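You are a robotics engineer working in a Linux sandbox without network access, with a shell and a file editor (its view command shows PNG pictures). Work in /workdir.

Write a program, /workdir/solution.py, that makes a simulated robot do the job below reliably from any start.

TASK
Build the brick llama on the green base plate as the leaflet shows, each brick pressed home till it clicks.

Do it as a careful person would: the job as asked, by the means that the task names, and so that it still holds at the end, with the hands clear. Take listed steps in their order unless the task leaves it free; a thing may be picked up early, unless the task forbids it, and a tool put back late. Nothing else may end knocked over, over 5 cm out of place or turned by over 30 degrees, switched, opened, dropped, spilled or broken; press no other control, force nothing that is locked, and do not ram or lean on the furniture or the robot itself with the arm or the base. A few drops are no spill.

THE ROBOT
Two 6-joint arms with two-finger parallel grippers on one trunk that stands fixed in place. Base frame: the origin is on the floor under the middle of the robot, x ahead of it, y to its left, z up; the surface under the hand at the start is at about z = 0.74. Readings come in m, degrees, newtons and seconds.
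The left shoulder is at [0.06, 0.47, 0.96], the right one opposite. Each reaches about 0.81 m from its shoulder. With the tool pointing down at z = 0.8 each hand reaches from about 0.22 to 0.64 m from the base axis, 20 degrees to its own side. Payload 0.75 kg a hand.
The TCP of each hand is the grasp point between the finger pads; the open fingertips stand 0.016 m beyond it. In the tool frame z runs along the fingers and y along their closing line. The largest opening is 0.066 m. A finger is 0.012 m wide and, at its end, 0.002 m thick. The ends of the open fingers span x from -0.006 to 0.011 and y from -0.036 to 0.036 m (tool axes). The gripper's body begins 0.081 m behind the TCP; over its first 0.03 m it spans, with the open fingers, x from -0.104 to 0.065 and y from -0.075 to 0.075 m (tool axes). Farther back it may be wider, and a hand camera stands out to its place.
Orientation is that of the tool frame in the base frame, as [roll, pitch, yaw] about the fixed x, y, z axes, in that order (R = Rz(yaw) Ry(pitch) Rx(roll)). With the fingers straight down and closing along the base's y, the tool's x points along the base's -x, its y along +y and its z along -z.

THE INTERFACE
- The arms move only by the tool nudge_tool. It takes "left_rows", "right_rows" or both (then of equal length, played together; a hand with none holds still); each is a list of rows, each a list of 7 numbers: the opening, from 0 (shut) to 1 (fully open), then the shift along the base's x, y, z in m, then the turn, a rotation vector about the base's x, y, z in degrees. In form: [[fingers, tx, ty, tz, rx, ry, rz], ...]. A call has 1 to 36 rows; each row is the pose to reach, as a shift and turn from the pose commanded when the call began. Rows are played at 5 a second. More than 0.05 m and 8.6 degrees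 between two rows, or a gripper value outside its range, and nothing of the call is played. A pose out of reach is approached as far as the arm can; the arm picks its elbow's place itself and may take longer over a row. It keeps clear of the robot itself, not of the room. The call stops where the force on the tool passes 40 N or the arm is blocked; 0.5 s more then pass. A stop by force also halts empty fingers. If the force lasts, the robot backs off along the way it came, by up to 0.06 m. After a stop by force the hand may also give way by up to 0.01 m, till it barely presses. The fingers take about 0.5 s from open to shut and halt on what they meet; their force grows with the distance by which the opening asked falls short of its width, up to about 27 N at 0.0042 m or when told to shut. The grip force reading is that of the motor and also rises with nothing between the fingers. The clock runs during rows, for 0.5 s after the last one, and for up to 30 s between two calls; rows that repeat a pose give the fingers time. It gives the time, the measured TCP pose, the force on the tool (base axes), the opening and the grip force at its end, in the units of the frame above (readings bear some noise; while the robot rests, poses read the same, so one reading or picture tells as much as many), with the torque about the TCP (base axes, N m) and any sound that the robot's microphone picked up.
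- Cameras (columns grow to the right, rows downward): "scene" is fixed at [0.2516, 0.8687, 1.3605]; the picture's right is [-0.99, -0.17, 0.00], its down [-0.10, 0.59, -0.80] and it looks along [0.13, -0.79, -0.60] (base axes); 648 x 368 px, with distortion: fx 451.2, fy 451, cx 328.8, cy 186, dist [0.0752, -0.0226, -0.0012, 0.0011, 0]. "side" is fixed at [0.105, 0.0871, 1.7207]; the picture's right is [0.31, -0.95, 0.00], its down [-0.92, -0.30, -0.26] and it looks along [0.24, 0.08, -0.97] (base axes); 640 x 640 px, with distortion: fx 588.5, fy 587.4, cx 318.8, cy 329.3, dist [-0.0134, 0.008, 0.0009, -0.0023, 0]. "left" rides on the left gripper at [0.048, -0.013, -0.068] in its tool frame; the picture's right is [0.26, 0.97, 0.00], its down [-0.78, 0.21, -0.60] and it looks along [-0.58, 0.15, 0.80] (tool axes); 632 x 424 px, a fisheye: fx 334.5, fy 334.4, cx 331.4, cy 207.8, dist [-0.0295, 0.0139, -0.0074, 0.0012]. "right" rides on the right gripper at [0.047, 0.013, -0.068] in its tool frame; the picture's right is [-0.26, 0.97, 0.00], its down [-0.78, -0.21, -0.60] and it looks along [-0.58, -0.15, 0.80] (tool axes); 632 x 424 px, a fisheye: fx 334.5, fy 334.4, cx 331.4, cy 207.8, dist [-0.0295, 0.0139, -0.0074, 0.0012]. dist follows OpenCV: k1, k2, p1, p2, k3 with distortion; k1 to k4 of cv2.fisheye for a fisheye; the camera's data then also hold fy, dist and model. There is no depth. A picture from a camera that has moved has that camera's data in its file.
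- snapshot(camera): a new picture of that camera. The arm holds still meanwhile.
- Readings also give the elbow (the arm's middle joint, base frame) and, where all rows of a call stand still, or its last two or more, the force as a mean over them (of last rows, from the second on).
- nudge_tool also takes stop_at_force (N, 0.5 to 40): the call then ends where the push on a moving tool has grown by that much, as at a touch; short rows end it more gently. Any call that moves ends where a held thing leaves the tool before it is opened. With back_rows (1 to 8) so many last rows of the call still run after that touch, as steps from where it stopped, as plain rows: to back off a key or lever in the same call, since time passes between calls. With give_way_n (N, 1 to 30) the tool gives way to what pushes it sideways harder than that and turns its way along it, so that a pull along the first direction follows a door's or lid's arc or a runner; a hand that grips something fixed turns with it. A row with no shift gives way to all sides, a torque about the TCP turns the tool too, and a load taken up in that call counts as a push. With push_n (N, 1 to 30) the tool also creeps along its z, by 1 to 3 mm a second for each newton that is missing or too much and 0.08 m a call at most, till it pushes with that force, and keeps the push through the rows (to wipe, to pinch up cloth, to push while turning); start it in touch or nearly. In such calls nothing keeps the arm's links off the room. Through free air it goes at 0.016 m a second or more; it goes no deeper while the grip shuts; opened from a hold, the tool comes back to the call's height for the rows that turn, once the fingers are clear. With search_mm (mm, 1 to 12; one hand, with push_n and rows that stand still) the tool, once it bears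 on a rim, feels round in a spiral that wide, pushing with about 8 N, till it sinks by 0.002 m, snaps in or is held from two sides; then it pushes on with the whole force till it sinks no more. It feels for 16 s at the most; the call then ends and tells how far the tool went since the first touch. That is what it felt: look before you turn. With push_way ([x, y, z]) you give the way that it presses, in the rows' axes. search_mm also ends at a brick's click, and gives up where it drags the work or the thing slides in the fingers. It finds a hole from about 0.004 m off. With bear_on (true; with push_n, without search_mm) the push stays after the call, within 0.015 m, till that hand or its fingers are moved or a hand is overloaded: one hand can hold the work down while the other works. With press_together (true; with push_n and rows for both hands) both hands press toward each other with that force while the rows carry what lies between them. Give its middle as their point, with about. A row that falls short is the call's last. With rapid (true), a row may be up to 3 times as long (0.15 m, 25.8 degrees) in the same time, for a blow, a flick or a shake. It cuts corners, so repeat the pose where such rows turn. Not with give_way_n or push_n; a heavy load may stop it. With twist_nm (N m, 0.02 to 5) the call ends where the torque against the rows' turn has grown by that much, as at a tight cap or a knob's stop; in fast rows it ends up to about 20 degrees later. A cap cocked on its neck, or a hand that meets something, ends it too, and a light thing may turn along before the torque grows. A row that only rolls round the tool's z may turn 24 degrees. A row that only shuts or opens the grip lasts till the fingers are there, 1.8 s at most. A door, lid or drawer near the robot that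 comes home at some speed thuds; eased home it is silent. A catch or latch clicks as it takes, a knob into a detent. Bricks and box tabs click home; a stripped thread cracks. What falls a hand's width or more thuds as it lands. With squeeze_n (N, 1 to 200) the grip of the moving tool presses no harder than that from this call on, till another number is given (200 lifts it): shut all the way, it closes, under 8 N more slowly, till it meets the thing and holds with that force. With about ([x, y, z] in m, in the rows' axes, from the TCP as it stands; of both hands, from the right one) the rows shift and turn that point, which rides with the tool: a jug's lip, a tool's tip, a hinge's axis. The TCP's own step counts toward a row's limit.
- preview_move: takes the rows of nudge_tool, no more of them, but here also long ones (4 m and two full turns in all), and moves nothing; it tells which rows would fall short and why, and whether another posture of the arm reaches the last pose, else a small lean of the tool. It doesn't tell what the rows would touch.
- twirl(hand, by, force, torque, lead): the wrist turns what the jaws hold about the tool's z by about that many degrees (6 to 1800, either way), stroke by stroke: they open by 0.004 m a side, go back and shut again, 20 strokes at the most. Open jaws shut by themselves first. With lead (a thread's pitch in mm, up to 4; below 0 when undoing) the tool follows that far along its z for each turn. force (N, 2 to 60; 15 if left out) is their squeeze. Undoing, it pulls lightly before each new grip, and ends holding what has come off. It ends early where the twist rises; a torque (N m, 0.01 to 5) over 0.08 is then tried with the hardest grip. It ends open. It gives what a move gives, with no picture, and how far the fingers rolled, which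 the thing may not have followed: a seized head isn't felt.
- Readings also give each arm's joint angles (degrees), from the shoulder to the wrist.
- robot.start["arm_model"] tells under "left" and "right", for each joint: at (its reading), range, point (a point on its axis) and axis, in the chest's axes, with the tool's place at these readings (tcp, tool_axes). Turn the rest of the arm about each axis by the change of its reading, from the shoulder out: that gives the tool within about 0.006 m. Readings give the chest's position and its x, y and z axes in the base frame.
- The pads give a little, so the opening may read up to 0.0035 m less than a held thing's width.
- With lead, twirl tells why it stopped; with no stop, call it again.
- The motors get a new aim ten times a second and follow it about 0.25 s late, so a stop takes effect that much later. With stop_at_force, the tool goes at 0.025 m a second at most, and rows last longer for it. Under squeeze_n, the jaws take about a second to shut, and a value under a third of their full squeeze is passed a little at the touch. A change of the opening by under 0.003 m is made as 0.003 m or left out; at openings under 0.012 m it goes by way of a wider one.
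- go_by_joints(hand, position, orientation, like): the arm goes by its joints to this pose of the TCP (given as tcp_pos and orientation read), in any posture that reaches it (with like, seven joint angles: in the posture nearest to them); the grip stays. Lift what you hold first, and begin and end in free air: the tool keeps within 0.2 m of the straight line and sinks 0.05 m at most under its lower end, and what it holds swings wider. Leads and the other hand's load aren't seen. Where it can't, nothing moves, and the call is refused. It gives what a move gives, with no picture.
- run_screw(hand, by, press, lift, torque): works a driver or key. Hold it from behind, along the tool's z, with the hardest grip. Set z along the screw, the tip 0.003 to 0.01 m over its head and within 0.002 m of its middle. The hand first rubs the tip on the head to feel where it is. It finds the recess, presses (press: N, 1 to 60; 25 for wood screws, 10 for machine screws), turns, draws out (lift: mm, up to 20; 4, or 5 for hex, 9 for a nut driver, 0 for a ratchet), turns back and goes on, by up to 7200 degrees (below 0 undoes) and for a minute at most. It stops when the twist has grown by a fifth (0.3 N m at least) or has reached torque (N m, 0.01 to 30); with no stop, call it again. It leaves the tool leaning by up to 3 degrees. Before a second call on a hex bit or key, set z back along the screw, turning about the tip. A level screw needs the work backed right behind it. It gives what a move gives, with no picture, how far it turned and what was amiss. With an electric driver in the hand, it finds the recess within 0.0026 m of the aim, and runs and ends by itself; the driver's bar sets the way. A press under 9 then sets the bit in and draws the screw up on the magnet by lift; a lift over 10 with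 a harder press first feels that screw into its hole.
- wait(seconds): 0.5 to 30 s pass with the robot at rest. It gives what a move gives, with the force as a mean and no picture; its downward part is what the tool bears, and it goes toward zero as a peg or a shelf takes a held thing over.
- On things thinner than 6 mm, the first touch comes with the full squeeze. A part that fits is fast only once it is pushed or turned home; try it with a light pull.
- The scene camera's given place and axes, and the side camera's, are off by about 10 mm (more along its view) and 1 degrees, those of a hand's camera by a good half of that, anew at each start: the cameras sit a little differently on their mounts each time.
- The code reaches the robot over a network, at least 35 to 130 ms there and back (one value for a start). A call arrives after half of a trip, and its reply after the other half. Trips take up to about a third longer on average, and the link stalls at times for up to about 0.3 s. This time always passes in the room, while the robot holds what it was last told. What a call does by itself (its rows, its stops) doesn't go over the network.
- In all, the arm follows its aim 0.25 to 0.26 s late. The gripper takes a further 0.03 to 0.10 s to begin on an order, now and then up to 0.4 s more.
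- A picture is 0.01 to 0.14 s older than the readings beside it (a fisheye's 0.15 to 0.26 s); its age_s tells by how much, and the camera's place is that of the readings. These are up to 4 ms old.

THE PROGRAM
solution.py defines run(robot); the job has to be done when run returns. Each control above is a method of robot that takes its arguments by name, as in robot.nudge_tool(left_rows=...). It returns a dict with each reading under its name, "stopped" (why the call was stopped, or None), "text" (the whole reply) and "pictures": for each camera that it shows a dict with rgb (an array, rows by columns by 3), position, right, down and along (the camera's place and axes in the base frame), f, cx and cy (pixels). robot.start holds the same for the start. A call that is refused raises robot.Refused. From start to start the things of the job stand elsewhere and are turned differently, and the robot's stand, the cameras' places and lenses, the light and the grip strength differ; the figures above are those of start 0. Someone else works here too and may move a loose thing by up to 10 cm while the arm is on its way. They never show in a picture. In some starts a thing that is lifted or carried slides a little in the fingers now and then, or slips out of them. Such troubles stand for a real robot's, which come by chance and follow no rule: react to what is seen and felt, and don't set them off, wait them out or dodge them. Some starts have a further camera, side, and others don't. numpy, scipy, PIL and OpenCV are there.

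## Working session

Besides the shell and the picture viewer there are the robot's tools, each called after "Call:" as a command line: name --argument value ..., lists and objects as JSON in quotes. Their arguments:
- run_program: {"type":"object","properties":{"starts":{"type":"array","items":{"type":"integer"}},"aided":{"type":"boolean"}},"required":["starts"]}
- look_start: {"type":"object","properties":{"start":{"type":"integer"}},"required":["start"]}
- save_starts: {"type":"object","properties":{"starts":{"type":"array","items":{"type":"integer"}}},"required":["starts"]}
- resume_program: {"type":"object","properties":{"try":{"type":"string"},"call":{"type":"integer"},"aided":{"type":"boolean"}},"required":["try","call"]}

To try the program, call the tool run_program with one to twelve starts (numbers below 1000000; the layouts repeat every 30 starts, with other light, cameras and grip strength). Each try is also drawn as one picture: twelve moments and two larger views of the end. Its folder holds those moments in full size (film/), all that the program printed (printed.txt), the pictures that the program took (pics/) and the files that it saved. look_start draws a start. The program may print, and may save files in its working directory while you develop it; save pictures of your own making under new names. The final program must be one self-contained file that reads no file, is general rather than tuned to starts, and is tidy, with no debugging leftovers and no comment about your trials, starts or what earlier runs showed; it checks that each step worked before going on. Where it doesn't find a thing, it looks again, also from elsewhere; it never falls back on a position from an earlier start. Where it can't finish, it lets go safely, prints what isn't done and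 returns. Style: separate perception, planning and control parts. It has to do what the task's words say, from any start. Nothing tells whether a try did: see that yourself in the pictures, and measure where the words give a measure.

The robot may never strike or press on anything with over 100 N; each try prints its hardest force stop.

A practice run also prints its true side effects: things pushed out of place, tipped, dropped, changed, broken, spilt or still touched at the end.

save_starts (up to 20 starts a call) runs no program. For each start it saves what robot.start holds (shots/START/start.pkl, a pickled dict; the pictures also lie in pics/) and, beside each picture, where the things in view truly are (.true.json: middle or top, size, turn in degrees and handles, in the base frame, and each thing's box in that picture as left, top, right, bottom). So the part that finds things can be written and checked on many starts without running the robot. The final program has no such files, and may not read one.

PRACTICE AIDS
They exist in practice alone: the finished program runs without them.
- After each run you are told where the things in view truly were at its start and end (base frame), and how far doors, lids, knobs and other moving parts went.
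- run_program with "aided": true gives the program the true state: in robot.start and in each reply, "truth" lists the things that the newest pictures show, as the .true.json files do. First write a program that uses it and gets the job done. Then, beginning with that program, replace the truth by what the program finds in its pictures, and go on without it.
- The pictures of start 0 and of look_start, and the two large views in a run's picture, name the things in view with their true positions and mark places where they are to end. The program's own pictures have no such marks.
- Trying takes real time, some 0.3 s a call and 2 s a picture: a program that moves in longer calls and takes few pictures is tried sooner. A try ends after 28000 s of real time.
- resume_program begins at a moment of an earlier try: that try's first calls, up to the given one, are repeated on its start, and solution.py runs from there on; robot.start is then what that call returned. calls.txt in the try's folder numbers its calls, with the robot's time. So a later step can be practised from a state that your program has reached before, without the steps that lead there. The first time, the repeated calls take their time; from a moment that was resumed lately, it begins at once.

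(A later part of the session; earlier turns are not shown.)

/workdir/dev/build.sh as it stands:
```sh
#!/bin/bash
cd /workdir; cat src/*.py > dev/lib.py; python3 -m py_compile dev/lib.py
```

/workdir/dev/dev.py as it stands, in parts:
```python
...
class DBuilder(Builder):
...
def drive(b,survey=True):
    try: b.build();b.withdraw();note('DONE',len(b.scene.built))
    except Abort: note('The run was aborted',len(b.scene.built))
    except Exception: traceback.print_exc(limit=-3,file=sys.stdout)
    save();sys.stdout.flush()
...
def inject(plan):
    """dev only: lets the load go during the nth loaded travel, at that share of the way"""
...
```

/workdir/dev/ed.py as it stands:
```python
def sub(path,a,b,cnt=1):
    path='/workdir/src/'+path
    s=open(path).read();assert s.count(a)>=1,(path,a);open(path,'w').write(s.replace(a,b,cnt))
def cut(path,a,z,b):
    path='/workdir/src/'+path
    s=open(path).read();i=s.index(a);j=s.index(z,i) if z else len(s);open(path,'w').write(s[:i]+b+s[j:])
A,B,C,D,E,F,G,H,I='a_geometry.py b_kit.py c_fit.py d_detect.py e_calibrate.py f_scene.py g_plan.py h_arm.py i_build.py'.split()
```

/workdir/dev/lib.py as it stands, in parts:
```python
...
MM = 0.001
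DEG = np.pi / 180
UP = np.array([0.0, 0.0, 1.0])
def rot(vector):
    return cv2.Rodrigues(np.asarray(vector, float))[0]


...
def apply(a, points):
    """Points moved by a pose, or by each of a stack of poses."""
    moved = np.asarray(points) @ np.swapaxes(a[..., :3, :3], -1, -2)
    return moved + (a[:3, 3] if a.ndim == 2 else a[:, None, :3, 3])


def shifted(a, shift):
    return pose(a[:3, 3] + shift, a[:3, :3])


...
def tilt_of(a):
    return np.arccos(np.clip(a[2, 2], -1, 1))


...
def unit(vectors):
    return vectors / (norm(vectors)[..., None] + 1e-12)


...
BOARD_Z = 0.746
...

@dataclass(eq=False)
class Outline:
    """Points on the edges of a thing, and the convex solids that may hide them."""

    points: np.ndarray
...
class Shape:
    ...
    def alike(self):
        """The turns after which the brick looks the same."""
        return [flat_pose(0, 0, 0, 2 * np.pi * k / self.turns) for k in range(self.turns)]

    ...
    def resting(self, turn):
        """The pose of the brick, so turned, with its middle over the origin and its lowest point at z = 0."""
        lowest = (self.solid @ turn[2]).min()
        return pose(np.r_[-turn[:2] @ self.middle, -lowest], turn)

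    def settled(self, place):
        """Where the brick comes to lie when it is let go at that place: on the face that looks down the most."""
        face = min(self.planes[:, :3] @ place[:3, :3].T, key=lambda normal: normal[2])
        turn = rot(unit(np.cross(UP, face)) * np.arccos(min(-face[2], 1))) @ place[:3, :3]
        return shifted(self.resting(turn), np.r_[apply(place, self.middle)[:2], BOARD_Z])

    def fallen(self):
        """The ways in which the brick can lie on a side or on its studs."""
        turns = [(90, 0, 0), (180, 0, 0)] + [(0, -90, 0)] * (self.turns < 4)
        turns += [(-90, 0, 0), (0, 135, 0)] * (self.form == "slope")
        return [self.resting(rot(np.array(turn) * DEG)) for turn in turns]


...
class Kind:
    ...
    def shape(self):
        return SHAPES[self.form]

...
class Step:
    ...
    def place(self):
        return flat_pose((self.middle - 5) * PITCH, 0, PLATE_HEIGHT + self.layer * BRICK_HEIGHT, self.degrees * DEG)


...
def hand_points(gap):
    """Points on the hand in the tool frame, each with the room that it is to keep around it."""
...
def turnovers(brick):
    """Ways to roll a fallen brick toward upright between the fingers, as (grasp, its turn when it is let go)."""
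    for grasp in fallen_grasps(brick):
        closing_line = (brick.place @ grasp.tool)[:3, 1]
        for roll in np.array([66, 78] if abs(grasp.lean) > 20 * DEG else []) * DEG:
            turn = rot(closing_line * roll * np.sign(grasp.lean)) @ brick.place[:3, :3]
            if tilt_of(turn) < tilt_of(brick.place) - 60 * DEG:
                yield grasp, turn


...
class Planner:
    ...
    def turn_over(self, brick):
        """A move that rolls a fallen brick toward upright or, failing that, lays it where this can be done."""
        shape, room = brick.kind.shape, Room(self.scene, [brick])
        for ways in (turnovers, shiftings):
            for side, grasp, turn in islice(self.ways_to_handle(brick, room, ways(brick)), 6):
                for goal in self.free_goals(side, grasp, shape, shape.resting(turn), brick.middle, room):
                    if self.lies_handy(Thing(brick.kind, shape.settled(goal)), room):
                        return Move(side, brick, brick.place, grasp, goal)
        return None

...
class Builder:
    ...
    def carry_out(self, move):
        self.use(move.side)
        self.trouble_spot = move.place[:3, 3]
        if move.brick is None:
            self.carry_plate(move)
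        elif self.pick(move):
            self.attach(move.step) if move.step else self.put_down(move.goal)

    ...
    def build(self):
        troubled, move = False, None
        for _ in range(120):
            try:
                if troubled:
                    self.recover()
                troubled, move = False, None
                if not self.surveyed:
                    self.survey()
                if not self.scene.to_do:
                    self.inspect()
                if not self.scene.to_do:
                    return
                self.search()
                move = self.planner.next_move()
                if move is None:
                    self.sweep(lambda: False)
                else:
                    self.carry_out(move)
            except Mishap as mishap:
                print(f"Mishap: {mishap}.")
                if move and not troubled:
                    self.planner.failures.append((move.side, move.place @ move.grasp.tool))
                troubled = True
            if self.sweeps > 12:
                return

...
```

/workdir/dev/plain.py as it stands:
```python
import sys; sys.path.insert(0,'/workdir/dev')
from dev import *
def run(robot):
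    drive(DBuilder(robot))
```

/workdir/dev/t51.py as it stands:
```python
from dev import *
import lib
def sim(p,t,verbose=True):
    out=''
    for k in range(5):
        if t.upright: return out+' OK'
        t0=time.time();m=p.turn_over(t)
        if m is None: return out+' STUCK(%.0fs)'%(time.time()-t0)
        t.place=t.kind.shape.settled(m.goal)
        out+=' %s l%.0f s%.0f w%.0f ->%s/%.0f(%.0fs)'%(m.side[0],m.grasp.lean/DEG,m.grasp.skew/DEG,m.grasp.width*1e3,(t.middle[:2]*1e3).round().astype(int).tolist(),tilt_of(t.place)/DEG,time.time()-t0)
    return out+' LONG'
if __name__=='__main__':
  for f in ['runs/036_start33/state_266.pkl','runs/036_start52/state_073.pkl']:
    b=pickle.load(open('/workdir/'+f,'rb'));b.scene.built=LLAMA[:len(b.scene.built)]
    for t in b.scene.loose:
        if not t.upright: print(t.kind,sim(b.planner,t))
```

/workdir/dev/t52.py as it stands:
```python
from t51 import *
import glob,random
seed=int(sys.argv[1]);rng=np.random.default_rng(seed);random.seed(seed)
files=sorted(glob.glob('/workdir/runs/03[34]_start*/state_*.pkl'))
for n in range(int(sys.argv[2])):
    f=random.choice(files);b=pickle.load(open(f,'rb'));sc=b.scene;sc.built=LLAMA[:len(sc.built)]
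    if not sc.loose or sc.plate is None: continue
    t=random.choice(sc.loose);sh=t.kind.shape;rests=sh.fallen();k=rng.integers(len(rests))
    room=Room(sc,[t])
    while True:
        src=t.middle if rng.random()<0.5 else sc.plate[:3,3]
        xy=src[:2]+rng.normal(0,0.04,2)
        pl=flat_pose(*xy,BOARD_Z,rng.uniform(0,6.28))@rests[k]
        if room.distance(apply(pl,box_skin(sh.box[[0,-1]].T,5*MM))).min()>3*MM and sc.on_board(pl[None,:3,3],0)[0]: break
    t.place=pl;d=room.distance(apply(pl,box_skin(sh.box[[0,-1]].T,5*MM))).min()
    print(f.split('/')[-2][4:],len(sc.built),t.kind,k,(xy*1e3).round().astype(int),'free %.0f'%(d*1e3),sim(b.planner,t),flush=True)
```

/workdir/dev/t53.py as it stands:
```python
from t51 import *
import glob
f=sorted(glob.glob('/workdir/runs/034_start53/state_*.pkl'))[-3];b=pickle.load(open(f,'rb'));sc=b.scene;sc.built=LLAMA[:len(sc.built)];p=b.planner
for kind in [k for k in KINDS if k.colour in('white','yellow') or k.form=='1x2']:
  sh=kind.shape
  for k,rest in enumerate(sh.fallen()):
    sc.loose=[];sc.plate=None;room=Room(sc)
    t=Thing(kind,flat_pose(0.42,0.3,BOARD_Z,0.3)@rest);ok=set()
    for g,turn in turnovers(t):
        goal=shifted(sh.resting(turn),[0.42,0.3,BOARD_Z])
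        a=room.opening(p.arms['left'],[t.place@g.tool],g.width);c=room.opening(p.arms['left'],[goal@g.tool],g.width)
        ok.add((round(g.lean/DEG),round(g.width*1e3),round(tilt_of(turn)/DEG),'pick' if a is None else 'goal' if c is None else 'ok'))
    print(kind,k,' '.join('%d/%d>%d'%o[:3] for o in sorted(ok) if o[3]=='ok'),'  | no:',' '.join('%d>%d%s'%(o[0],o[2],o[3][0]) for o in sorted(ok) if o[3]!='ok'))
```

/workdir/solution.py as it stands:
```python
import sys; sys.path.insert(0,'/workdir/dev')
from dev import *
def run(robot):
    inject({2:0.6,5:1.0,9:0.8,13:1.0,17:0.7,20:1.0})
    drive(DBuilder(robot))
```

```bash
cd /workdir/dev && sed -i 's/0.42,0.3,BOARD_Z/0.44,0.05,BOARD_Z/g; s/sc.plate=None;/sc.plate=None;sc.heights[:]=BOARD_Z;sc.leaflet_x=0.9;/; s/,.  | no:.*$/)/' t53.py && sed -i "s/o\[3\]=='ok'))/o[3]=='ok' and o[1]<40))/" t53.py && python3 t53.py | cut -c1-250
```

```text
white 2x2 0 -40/31>12 -40/31>24 -35/31>12 -35/31>24 -30/31>12 -30/31>24 -24/31>24 24/31>24 30/31>24 35/31>24 40/31>12 40/31>24 44/31>12 44/31>24 48/31>12 48/31>24
white 2x2 1 -40/31>102 -40/31>114 -35/31>102 -35/31>114 -30/31>102 -30/31>114 -24/31>102 -24/31>114 24/31>114 30/31>114 35/31>102 35/31>114 40/31>102 40/31>114 44/31>102 44/31>114 48/31>102 48/31>114
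white 2x6 0 
white 2x6 1 -40/31>102 -40/31>114 -35/31>102 -35/31>114 -30/31>102 -30/31>114 -24/31>102 -24/31>114 24/31>102 24/31>114 30/31>102 30/31>114 35/31>102 35/31>114 40/31>102 40/31>114 44/31>102 44/31>114 48/31>102 48/31>114
white 2x6 2 -40/31>12 -40/31>24 -35/31>12 -35/31>24 -30/31>12 -30/31>24 -24/31>12 -24/31>24 24/31>24 30/31>24 35/31>12 35/31>24 40/31>12 40/31>24 44/31>12 44/31>24 48/31>12 48/31>24
white slope 0 -40/31>12 -40/31>24 -35/31>12 -35/31>24 -30/31>12 -30/31>24 -24/31>24 24/31>24 30/31>24 35/31>24 40/31>12 40/31>24 44/31>12 44/31>24 48/31>12 48/31>24
white slope 1 -40/31>102 -40/31>114 -35/31>102 -35/31>114 -30/31>102 -30/31>114 -24/31>102 -24/31>114 24/31>114 30/31>114 35/31>102 35/31>114 40/31>102 40/31>114 44/31>102 44/31>114 48/31>102 48/31>114
white slope 2 -40/31>12 -40/31>24 -35/31>12 -35/31>24 -30/31>12 -30/31>24 -24/31>24 24/31>24 30/31>24 35/31>24 40/31>12 40/31>24 44/31>12 44/31>24 48/31>12 48/31>24
white slope 3 -40/31>12 -40/31>24 -35/31>12 -35/31>24 -30/31>12 -30/31>24 -24/31>24 24/31>24 30/31>24 35/31>24 40/31>12 40/31>24 44/31>12 44/31>24 48/31>12 48/31>24
white slope 4 -40/31>57 -40/31>69 -35/31>57 -35/31>69 -30/31>57 -30/31>69 -24/31>57 -24/31>69 24/31>69 30/31>69 35/31>57 35/31>69 40/31>57 40/31>69 44/31>57 44/31>69 48/31>57 48/31>69
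white 2x3 0 
white 2x3 1 -40/31>102 -40/31>114 -35/31>102 -35/31>114 -30/31>102 -30/31>114 -24/31>102 -24/31>114 24/31>114 30/31>114 35/31>102 35/31>114 40/31>102 40/31>114 44/31>102 44/31>114 48/31>102 48/31>114
white 2x3 2 -40/31>12 -40/31>24 -35/31>12 -35/31>24 -30/31>12 -30/31>24 -24/31>24 24/31>24 30/31>24 35/31>12 35/31>24 40/31>12 40/31>24 44/31>12 44/31>24 48/31>12 48/31>24
yellow round 0 -40/31>12 -40/31>24 -35/31>12 -35/31>24 -30/31>12 -30/31>24 -24/31>24 24/31>24 30/31>24 35/31>24 40/31>12 40/31>24 44/31>12 44/31>24 48/31>12 48/31>24
yellow round 1 -40/31>102 -40/31>114 -35/31>102 -35/31>114 -30/31>102 -30/31>114 -24/31>102 -24/31>114 24/31>114 30/31>114 35/31>102 35/31>114 40/31>102 40/31>114 44/31>102 44/31>114 48/31>102 48/31>114
brown 1x2 0 -40/31>12 -40/31>24 -35/31>12 -35/31>24 -30/31>12 -30/31>24 -24/31>24 24/31>24 30/31>24 35/31>24 40/31>12 40/31>24 44/31>12 44/31>24 48/31>12 48/31>24
brown 1x2 1 -40/15>102 -40/15>114 -40/31>102 -40/31>114 -35/15>102 -35/15>114 -35/31>102 -35/31>114 -30/15>102 -30/15>114 -30/31>102 -30/31>114 -24/15>102 -24/15>114 -24/31>114 24/15>114 24/31>114 30/15>114 30/31>114 35/15>102 35/15>114 35/31>114 40/
brown 1x2 2 -40/15>12 -40/15>24 -35/15>12 -35/15>24 -30/15>12 -30/15>24 -24/15>24 24/15>24 30/15>24 35/15>24 40/15>12 40/15>24 44/15>12 44/15>24 48/15>12 48/15>24
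```

```bash
cd /workdir && cat > /tmp/e1.py <<'EOF'
import sys; sys.path.insert(0,'/workdir/dev')
from ed import *
cut(B,'    def settled(self','    def fallen(','''    def settled(self, place):
        """Where on the board the brick comes to lie when it is let go at that place."""
        ups = [(rest @ turn)[2, :3] @ place[:3, :3].T for rest in (np.eye(4), *self.fallen()) for turn in self.alike()]
        up = max(ups, key=lambda up: up[2])
        turn = rot(unit(np.cross(up, UP)) * np.arccos(min(up[2], 1))) @ place[:3, :3]
        return shifted(self.resting(turn), np.r_[apply(place, self.middle)[:2], BOARD_Z])

''')
sub(B,'(0, 135, 0)','(0, 143, 0)')
sub(G,'''            if tilt_of(turn) < tilt_of(brick.place) - 60 * DEG:
                yield grasp, turn
''','''            hand, margins = hand_points(round(grasp.width + 7 * MM, 3))
            heights = apply(brick.kind.shape.resting(turn) @ grasp.tool, hand)[:, 2] - margins
            if tilt_of(turn) < tilt_of(brick.place) - 60 * DEG and heights.min() > 2 * MM:
                yield grasp, turn
''')
sub(G,"ways(brick)), 6):","ways(brick)), 10):")
EOF
python3 /tmp/e1.py && dev/build.sh && cd dev && (python3 t52.py 1 100 > /tmp/o1 & python3 t52.py 2 100 > /tmp/o2; wait; cat /tmp/o1 /tmp/o2 | grep -v OK; cat /tmp/o1 /tmp/o2 | awk -F'->' '{print NF-1}' | sort | uniq -c)
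```

```text
start57 1 brown 2x2 1 [661 -33] free 26  STUCK(0s)
start32 4 white 2x6 0 [468 223] free 50  STUCK(6s)
start39 12 brown 1x2 0 [336  87] free 15  STUCK(1s)
start38 1 white 2x6 0 [279 323] free 46  STUCK(7s)
start38 1 white 2x6 0 [464 177] free 11  STUCK(7s)
start38 4 white 2x6 0 [341  10] free 35  STUCK(7s)
start46 0 white 2x6 0 [265 221] free 8  STUCK(6s)
start38 5 white 2x2 0 [592  66] free 44  STUCK(0s)
start39 0 white 2x6 0 [403 267] free 36  STUCK(5s)
start46 0 white 2x6 0 [593 163] free 3  STUCK(4s)
     10 0
     76 1
    111 2
      3 3
```

```bash
cd /workdir && cat > /tmp/e1.py <<'EOF'
import sys; sys.path.insert(0,'/workdir/dev')
from ed import *
sub(I,'''        troubled, move = False, None
        for _ in range(120):
''','''        troubled, move, patience = False, None, SWEEPS_IN_VAIN
        for _ in range(MOST_MOVES):
''')
sub(I,'''                    self.carry_out(move)
            except''','''                    self.carry_out(move)
                    patience = self.sweeps + SWEEPS_IN_VAIN
            except''')
sub(I,"if self.sweeps > 12:","if self.sweeps >= patience:")
sub(I,'''

@dataclass(eq=False)
class Load:''','''MOST_MOVES = 120
SWEEPS_IN_VAIN = 6


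@dataclass(eq=False)
class Load:''')
EOF
python3 /tmp/e1.py && dev/build.sh && cp dev/lib.py solution.py
```

```text
(no output)
```

Call:
run_program --starts '[63,64]'

```text
start 63: the program ran to its end; ended at 864 s after 399 calls; force stops 0; side effects: none; picture: runs/037_start63/film.png
truly, at the start (base frame, m): green base plate middle [0.43, 0.066, 0.751], turned -90.0 degrees; brown two-by-two brick middle [0.503, -0.022, 0.758], turned 73.0 degrees; brown two-by-two brick middle [0.327, -0.047, 0.758], turned -40.0 degrees; white two-by-two brick middle [0.284, 0.032, 0.758], turned 177.0 degrees; white two-by-two brick middle [0.421, -0.167, 0.758], turned 12.0 degrees; white two-by-six brick middle [0.457, 0.226, 0.758], turned 174.0 degrees; white two-by-two sloped brick middle [0.588, 0.109, 0.758], turned 106.0 degrees; red two-by-two brick middle [0.53, 0.133, 0.758], turned 164.0 degrees; white two-by-three brick middle [0.565, 0.21, 0.758], turned -97.0 degrees; yellow round brick middle [0.271, -0.018, 0.758], turned -163.0 degrees; pink two-by-two brick middle [0.575, 0.273, 0.758], turned 29.0 degrees; white two-by-two brick middle [0.556, 0.022, 0.758], turned -79.0 degrees; beige two-by-three brick middle [0.489, -0.125, 0.758], turned -133.0 degrees; white two-by-two sloped brick middle [0.277, 0.099, 0.758], turned -110.0 degrees; brown one-by-two brick middle [0.326, 0.192, 0.758], turned 65.0 degrees; blue play board middle [0.552, 0.069, 0.743], turned -89.0 degrees
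truly, at the end (base frame, m): green base plate middle [0.429, 0.067, 0.751], turned -90.0 degrees; brown two-by-two brick middle [0.429, 0.019, 0.764], turned -180.0 degrees; brown two-by-two brick middle [0.428, 0.083, 0.764], turned -90.0 degrees; white two-by-two brick middle [0.428, 0.083, 0.783], turned -179.0 degrees; white two-by-two brick middle [0.429, 0.019, 0.783], turned 90.0 degrees; white two-by-six brick middle [0.429, 0.051, 0.803], turned 90.0 degrees; white two-by-two sloped brick middle [0.428, 0.115, 0.899], turned 91.0 degrees; red two-by-two brick middle [0.428, 0.051, 0.822], turned 90.0 degrees; white two-by-three brick middle [0.428, 0.091, 0.822], turned -90.0 degrees; yellow round brick middle [0.428, 0.051, 0.841], turned -180.0 degrees; pink two-by-two brick middle [0.428, 0.099, 0.841], turned 0.0 degrees; white two-by-two brick middle [0.428, 0.099, 0.86], turned -90.0 degrees; beige two-by-three brick middle [0.428, 0.107, 0.879], turned -89.0 degrees; white two-by-two sloped brick middle [0.429, 0.019, 0.822], turned -90.0 degrees; brown one-by-two brick middle [0.428, 0.091, 0.899], turned -180.0 degrees; folded teal t-shirt middle [0.455, -0.34, 0.771], turned -89.0 degrees
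The llama is built.

start 64: the program ran to its end; ended at 916 s after 395 calls; force stops 0; side effects: none; picture: runs/037_start64/film.png
truly, at the start (base frame, m): green base plate middle [0.456, 0.016, 0.751], turned -91.0 degrees; brown two-by-two brick middle [0.579, -0.197, 0.758], turned -87.0 degrees; brown two-by-two brick middle [0.454, -0.175, 0.758], turned -145.0 degrees; white two-by-two brick middle [0.552, -0.028, 0.758], turned -48.0 degrees; white two-by-two brick middle [0.363, -0.092, 0.758], turned 1.0 degrees; white two-by-six brick middle [0.555, 0.171, 0.758], turned -112.0 degrees; white two-by-two sloped brick middle [0.328, 0.088, 0.758], turned 6.0 degrees; red two-by-two brick middle [0.376, 0.257, 0.758], turned 158.0 degrees; white two-by-three brick middle [0.527, -0.115, 0.758], turned 17.0 degrees; yellow round brick middle [0.289, -0.164, 0.758], turned -104.0 degrees; pink two-by-two brick middle [0.283, -0.083, 0.758], turned 99.0 degrees; white two-by-two brick middle [0.325, 0.01, 0.758], turned -179.0 degrees; beige two-by-three brick middle [0.431, -0.108, 0.758], turned -177.0 degrees; white two-by-two sloped brick middle [0.356, -0.041, 0.758], turned 105.0 degrees; brown one-by-two brick middle [0.397, 0.19, 0.758], turned 38.0 degrees; folded teal t-shirt middle [0.455, -0.39, 0.771], turned -89.0 degrees
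truly, at the end (base frame, m): green base plate middle [0.43, 0.085, 0.751], turned -120.0 degrees; brown two-by-two brick middle [0.405, 0.044, 0.764], turned -30.0 degrees; brown two-by-two brick middle [0.438, 0.099, 0.764], turned 60.0 degrees; white two-by-two brick middle [0.445, 0.113, 0.86], turned -30.0 degrees; white two-by-two brick middle [0.405, 0.044, 0.783], turned -30.0 degrees; white two-by-six brick middle [0.421, 0.071, 0.803], turned -120.0 degrees; white two-by-two sloped brick middle [0.405, 0.044, 0.822], turned -120.0 degrees; red two-by-two brick middle [0.421, 0.071, 0.822], turned 150.0 degrees; white two-by-three brick middle [0.441, 0.106, 0.822], turned 60.0 degrees; yellow round brick middle [0.421, 0.071, 0.841], turned -120.0 degrees; pink two-by-two brick middle [0.445, 0.113, 0.841], turned 150.0 degrees; white two-by-two brick middle [0.437, 0.099, 0.783], turned -120.0 degrees; beige two-by-three brick middle [0.449, 0.12, 0.879], turned 60.0 degrees; white two-by-two sloped brick middle [0.453, 0.127, 0.899], turned 60.0 degrees; brown one-by-two brick middle [0.441, 0.106, 0.899], turned 150.0 degrees; folded teal t-shirt middle [0.455, -0.39, 0.771], turned -89.0 degrees
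truly, parts that move: linen box right latch turns from 0 (shut) to 120 (open) degrees: 118 at the start, 118 to 118 on the way, 118 at the end
The llama is built.
```

View /workdir/runs/037_start64/film.png

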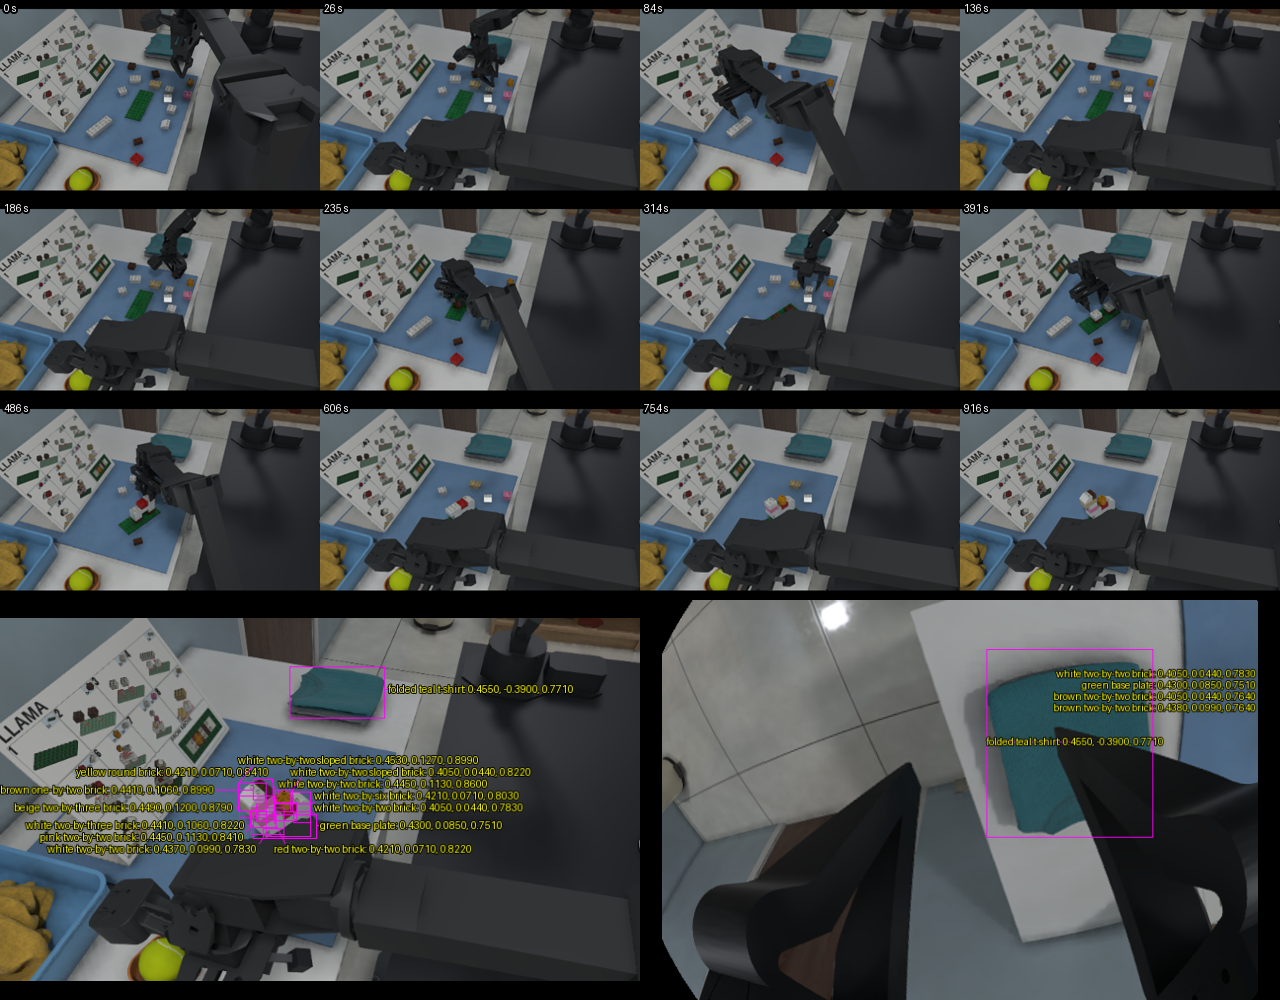

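```bash
cd /workdir; cat > solution.py <<'EOF'
import sys; sys.path.insert(0,'/workdir/dev')
from dev import *
def run(robot):
    inject({2:1.0,6:1.0,10:1.0,14:1.0,18:1.0,22:1.0})
    drive(DBuilder(robot))
EOF
```

```text
(no output)
```

Call:
run_program --starts '[66,67]'

```text
start 66: the program ran to its end; ended at 843 s after 262 calls; force stops 0; side effects: none; picture: runs/038_start66/film.png
truly, at the start (base frame, m): green base plate middle [0.501, 0.021, 0.751], turned 154.0 degrees; brown two-by-two brick middle [0.368, -0.217, 0.758], turned -85.0 degrees; brown two-by-two brick middle [0.595, -0.092, 0.758], turned 111.0 degrees; white two-by-two brick middle [0.287, -0.244, 0.758], turned 112.0 degrees; white two-by-two brick middle [0.335, 0.018, 0.758], turned -158.0 degrees; white two-by-six brick middle [0.575, 0.171, 0.758], turned 139.0 degrees; white two-by-two sloped brick middle [0.478, 0.206, 0.758], turned -44.0 degrees; red two-by-two brick middle [0.351, 0.239, 0.758], turned 106.0 degrees; white two-by-three brick middle [0.512, -0.129, 0.758], turned -132.0 degrees; yellow round brick middle [0.378, 0.093, 0.758], turned -119.0 degrees; pink two-by-two brick middle [0.291, 0.16, 0.758], turned -106.0 degrees; white two-by-two brick middle [0.353, -0.098, 0.758], turned 132.0 degrees; beige two-by-three brick middle [0.275, 0.016, 0.758], turned -95.0 degrees; white two-by-two sloped brick middle [0.322, 0.083, 0.758], turned -8.0 degrees; brown one-by-two brick middle [0.398, 0.268, 0.755], turned 111.0 degrees; tennis ball middle [0.536, 0.344, 0.778], turned 78.0 degrees
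truly, at the end (base frame, m): green base plate middle [0.438, 0.113, 0.751], turned 120.0 degrees; brown two-by-two brick middle [0.43, 0.127, 0.764], turned -60.0 degrees; brown two-by-two brick middle [0.462, 0.072, 0.764], turned 120.0 degrees; white two-by-two brick middle [0.287, -0.244, 0.758], turned 112.0 degrees; white two-by-two brick middle [0.43, 0.127, 0.783], turned -150.0 degrees; white two-by-six brick middle [0.503, 0.132, 0.762], turned 128.0 degrees; white two-by-two sloped brick middle [0.478, 0.206, 0.758], turned -44.0 degrees; red two-by-two brick middle [0.351, 0.239, 0.758], turned 106.0 degrees; white two-by-three brick middle [0.512, -0.129, 0.758], turned -132.0 degrees; yellow round brick middle [0.378, 0.093, 0.758], turned -119.0 degrees; pink two-by-two brick middle [0.291, 0.16, 0.758], turned -106.0 degrees; white two-by-two brick middle [0.462, 0.072, 0.783], turned 121.0 degrees; beige two-by-three brick middle [0.275, 0.016, 0.758], turned -95.0 degrees; white two-by-two sloped brick middle [0.322, 0.083, 0.758], turned -8.0 degrees; brown one-by-two brick middle [0.398, 0.268, 0.755], turned 111.0 degrees; folded teal t-shirt middle [0.455, -0.39, 0.771], turned -89.0 degrees
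truly, parts that move: linen box right latch turns from 0 (shut) to 120 (open) degrees: 118 at the start, 118 to 118 on the way, 118 at the end
moves 7 pics 80 pops 1 looks 52 real 913
Mishap: dropped on purpose.
Mishap: dropped on purpose.
DONE 4

start 67: the program ran to its end; ended at 1223 s after 273 calls; force stops 0; side effects: none; picture: runs/038_start67/film.png
truly, at the start (base frame, m): green base plate middle [0.443, 0.099, 0.751], turned -90.0 degrees; brown two-by-two brick middle [0.533, -0.017, 0.758], turned -17.0 degrees; brown two-by-two brick middle [0.571, -0.142, 0.758], turned -87.0 degrees; white two-by-two brick middle [0.326, 0.112, 0.758], turned 178.0 degrees; white two-by-two brick middle [0.553, 0.046, 0.758], turned -175.0 degrees; white two-by-six brick middle [0.501, 0.223, 0.758], turned -19.0 degrees; white two-by-two sloped brick middle [0.546, 0.137, 0.758], turned -118.0 degrees; red two-by-two brick middle [0.537, 0.311, 0.758], turned 178.0 degrees; white two-by-three brick middle [0.384, -0.114, 0.758], turned -111.0 degrees; yellow round brick middle [0.446, -0.12, 0.758], turned 22.0 degrees; pink two-by-two brick middle [0.324, 0.168, 0.758], turned -178.0 degrees; white two-by-two brick middle [0.274, 0.115, 0.758], turned -64.0 degrees; beige two-by-three brick middle [0.307, -0.095, 0.758], turned -116.0 degrees; white two-by-two sloped brick middle [0.411, 0.271, 0.758], turned -146.0 degrees; brown one-by-two brick middle [0.373, 0.348, 0.758], turned 36.0 degrees; tennis ball middle [0.463, 0.421, 0.778], turned 92.0 degrees
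truly, at the end (base frame, m): green base plate middle [0.475, 0.186, 0.768], turned -131.0 degrees; brown two-by-two brick middle [0.383, 0.132, 0.758], turned 166.0 degrees; brown two-by-two brick middle [0.485, 0.196, 0.784], turned 49.0 degrees; white two-by-two brick middle [0.326, 0.111, 0.758], turned 174.0 degrees; white two-by-two brick middle [0.553, 0.046, 0.758], turned -175.0 degrees; white two-by-six brick middle [0.501, 0.223, 0.758], turned -19.0 degrees; white two-by-two sloped brick middle [0.546, 0.137, 0.758], turned -118.0 degrees; red two-by-two brick middle [0.537, 0.311, 0.758], turned 178.0 degrees; white two-by-three brick middle [0.384, -0.114, 0.758], turned -111.0 degrees; yellow round brick middle [0.446, -0.12, 0.758], turned 22.0 degrees; pink two-by-two brick middle [0.319, 0.165, 0.758], turned -176.0 degrees; white two-by-two brick middle [0.274, 0.115, 0.758], turned -64.0 degrees; beige two-by-three brick middle [0.307, -0.095, 0.758], turned -116.0 degrees; white two-by-two sloped brick middle [0.411, 0.271, 0.758], turned -146.0 degrees; brown one-by-two brick middle [0.373, 0.348, 0.758], turned 36.0 degrees; blue play board middle [0.565, 0.1, 0.743], turned -90.0 degrees
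moves 16 pics 92 pops 0 looks 70 real 1393
Mishap: the plate is not where it was.
Mishap: dropped on purpose.
Mishap: the plate is not where it was.
Mishap: dropped on purpose.
Mishap: the plate is not where it was.
Mishap: dropped on purpose.
Mishap: the plate is not to be seen.
The run was aborted 0
```

```bash
cd /workdir; grep -v "look #" runs/038_start66/notes.txt | cut -c1-140 | tail -42; echo; grep -v "look #" runs/038_start67/notes.txt | cut -c1-140 | tail -62
```

```text
  #6 0.0 -0.0 3.5 0.1 -0.2 0.2 q68 pl 
    t167 press ['heard: click']
    press 18 [-2.  -1.4 13.9] gap 0.0305
  #7 0.1 0.1 -0.0 0.3 -0.2 0.2 q68 pl 
c55 t173 r203 left PLATE step 0 lean 16 skew 0 [478.  26.] -> [422. 129.] head -60
    t200 grip ['heard: pop']
    t204 press ['heard: click']
    press 18 [-1.5  1.5 15.6] gap 0.0307
    held #10 q0.64 moved -1.2 0.0 2.4 -0.1 0.5 -0.1
  #10 -0.0 0.2 0.4 0.2 -0.1 -0.4 q64 pl 
c73 t209 r229 right brown 2x2 stage lean 24 skew 0 [590. -91.] -> [395. -15.] head 60
INJECT drop brown 2x2 [394. -17. 813.]
Mishap: dropped on purpose.
sweep c83 missing ['brown 2x2'] True
c85 t238 r253 left brown 2x2 step 1 lean 8 skew 0 [395. -14.] -> [456.  73.] head -60
  #16 -0.5 0.1 7.8 0.2 0.2 -0.4 q63 pl 
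  #17 0.0 0.0 3.8 -0.3 0.4 -0.1 q63 pl 
    t273 press ['heard: click']
    press 18 [ 5.9 -6.8 16.4] gap 0.0307
  #18 -0.0 0.1 -0.0 -0.1 0.2 -0.2 q64 pl 
c104 t279 r285 left white 2x2 step 2 lean 16 skew 0 [346. -97.] -> [455.  73.] head -59
  #21 1.9 0.4 8.1 -0.0 -0.1 -0.2 q69 pl 
  #22 -0.2 -0.2 4.1 0.0 0.4 0.0 q70 pl 
    t306 press ['heard: click']
    press 18 [ 3.  -4.  13.5] gap 0.0305
  #23 0.4 0.3 0.3 0.2 0.2 -0.2 q71 pl 
c123 t312 r318 left white 2x2 step 3 lean 0 skew 0 [327.  19.] -> [422. 128.] head -59
  #26 -0.8 0.4 9.9 0.2 -0.3 0.2 q69 pl 
  #27 -0.5 -0.3 4.5 -0.4 0.0 -0.4 q70 pl 
    t336 press ['heard: click']
    press 18 [ 4.6 -4.9 17.1] gap 0.0305
  #28 0.1 0.0 0.4 -0.5 -0.1 -0.1 q69 pl 
c141 t342 r349 left white 2x6 step 4 lean 8 skew 0 [568. 171.] -> [439. 100.] head -60
INJECT drop white 2x6 [468. 114. 856.]
Mishap: dropped on purpose.
sweep c150 missing ['white 2x6'] True
sweep c152 missing [] True
sweep c172 missing [] True
sweep c195 missing [] True
sweep c217 missing [] True
sweep c238 missing [] True
DONE 4

cal [-1.25 -0.44  0.37  3.87 -1.63 -0.56]   0.80   0.46   1.05  -0.05   0.11  -0.06
cal [-1.1   0.08  0.38  4.03 -1.72 -1.47]  -0.38   1.05   0.49  -0.20  -0.01   0.04
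misfit 1.34 leaflet 0.668 missing [] n 14 plate (array([447.  , 101.93, 745.73]), np.float64(89.7140059734495))
c32 t103 r152 right brown 2x2 stage lean 16 skew 0 [ 577. -139.] -> [350.   0.] head 150
    held #2 q0.66 moved 2.0 0.7 1.5 0.1 -0.4 0.0
c43 t163 r186 left brown 2x2 step 0 lean 0 skew 0 [350.   0.] -> [447. 118.] head -0
INJECT drop brown 2x2 [452. 119. 816.]
Mishap: dropped on purpose.
sweep c53 missing ['brown 2x2'] True
c55 t194 r207 left brown 2x2 stage lean 0 skew 0 [447. 117.] -> [350.  30.] head -90
    t215 land ['heard: click']
c65 t218 r225 left brown 2x2 step 0 lean 0 skew 0 [350.  30.] -> [447. 118.] head -0
Mishap: the plate is not where it was.
sweep c72 missing ['brown 2x2'] False
INJECT drop brown 2x2 [498. 199. 867.]
Mishap: dropped on purpose.
sweep c78 missing ['brown 2x2', 'pink 2x2'] False
c88 t308 r342 left brown 2x2 stage lean 30 skew 0 [495. 197.] -> [560. 225.] head -30
sweep c90 missing ['brown 2x2'] True
c111 t453 r520 left white 2x6 stage lean -24 skew 0 [256. 294.] -> [342. 276.] head -150
sweep c114 missing ['brown 2x2', 'white 2x6'] True
c130 t547 r627 left white 2x6 stage lean -24 skew 0 [256. 297.] -> [343. 276.] head -150
sweep c132 missing ['white 2x6'] True
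c153 t682 r798 right brown 2x2 stage lean 30 skew 0 [539. -14.] -> [350.   0.] head 0
c163 t717 r827 left brown 2x2 step 0 lean 0 skew 0 [350.   0.] -> [438. 141.] head -40
Mishap: the plate is not where it was.
sweep c171 missing ['brown 2x2'] False
INJECT drop brown 2x2 [366. 203. 869.]
Mishap: dropped on purpose.
sweep c177 missing ['brown 2x2'] False
c198 t876 r997 left brown 2x2 step 0 lean 0 skew 0 [365. 195.] -> [438. 141.] head -40
Mishap: the plate is not where it was.
sweep c206 missing ['brown 2x2', 'white 2x6'] False
INJECT drop brown 2x2 [419. 253. 869.]
Mishap: dropped on purpose.
sweep c214 missing ['brown 2x2', 'white 2x6'] False
Mishap: the plate is not to be seen.
sweep c236 missing [] False
c243 t1072 r1229 left brown 2x2 stage lean -8 skew 0 [496. 193.] -> [560. 225.] head -180
sweep c245 missing ['brown 2x2'] True
c249 t1102 r1262 left brown 2x2 stage lean -30 skew 0 [492. 195.] -> [560. 225.] head 90
sweep c251 missing ['brown 2x2'] True
c253 t1126 r1285 left brown 2x2 step 0 lean -8 skew 0 [490. 195.] -> [438. 140.] head -40
sweep c255 missing ['brown 2x2'] True
c261 t1166 r1327 left brown 2x2 stage lean 0 skew 0 [492. 198.] -> [560. 225.] head 90
sweep c263 missing ['brown 2x2'] True
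c267 t1194 r1361 left brown 2x2 stage lean 0 skew 0 [493. 198.] -> [560. 225.] head 0
sweep c269 missing ['brown 2x2'] True
c271 t1214 r1381 left brown 2x2 stage lean 0 skew 0 [493. 198.] -> [560. 225.] head 60
sweep c273 missing ['brown 2x2'] True
The run was aborted 0
```

View /workdir/runs/038_start67/film.png

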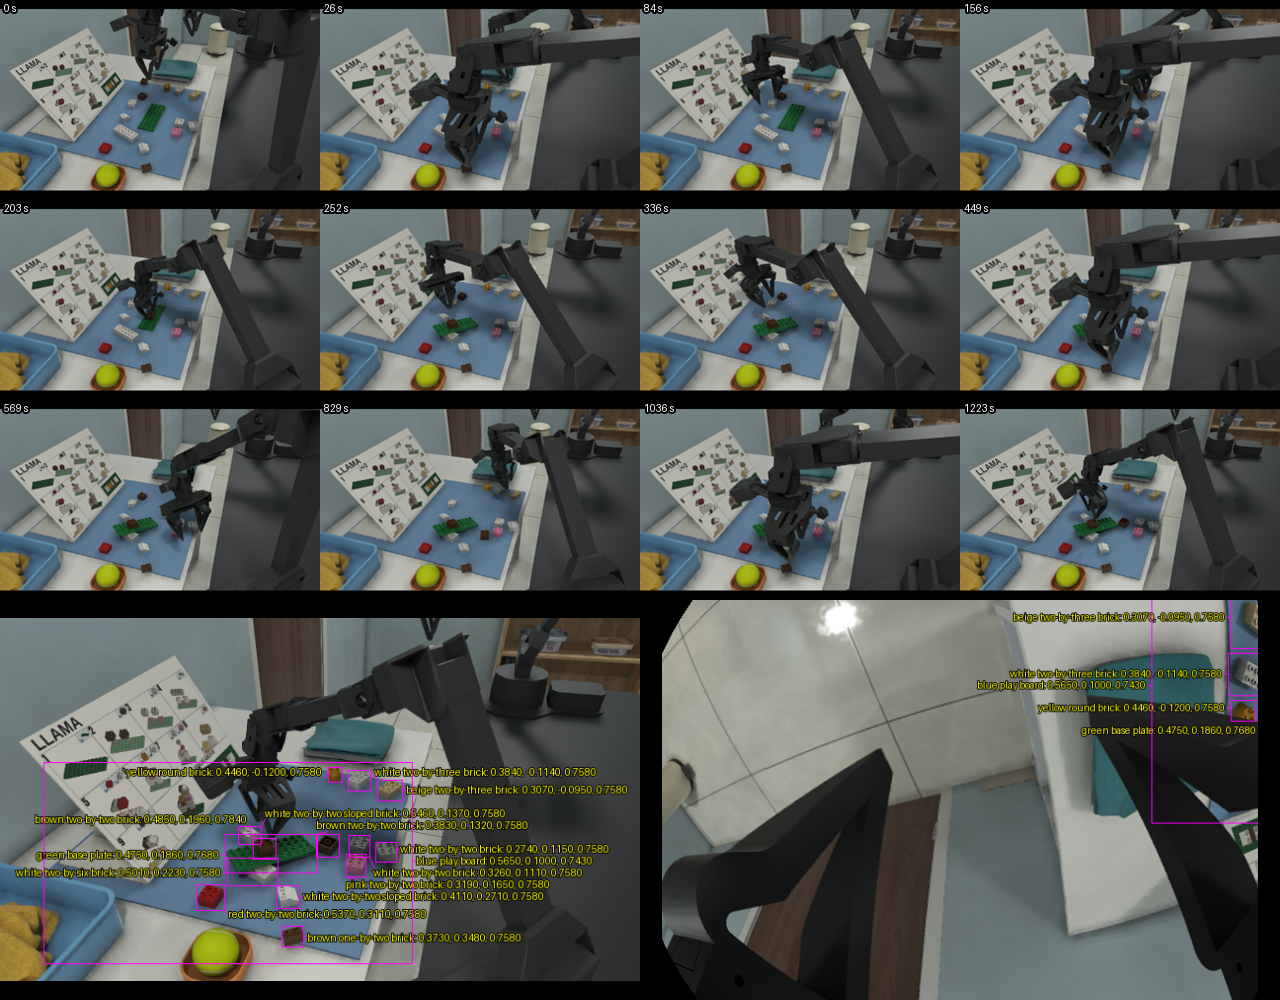

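```bash
cd /workdir && cp dev/plain.py solution.py
```

```text
(no output)
```

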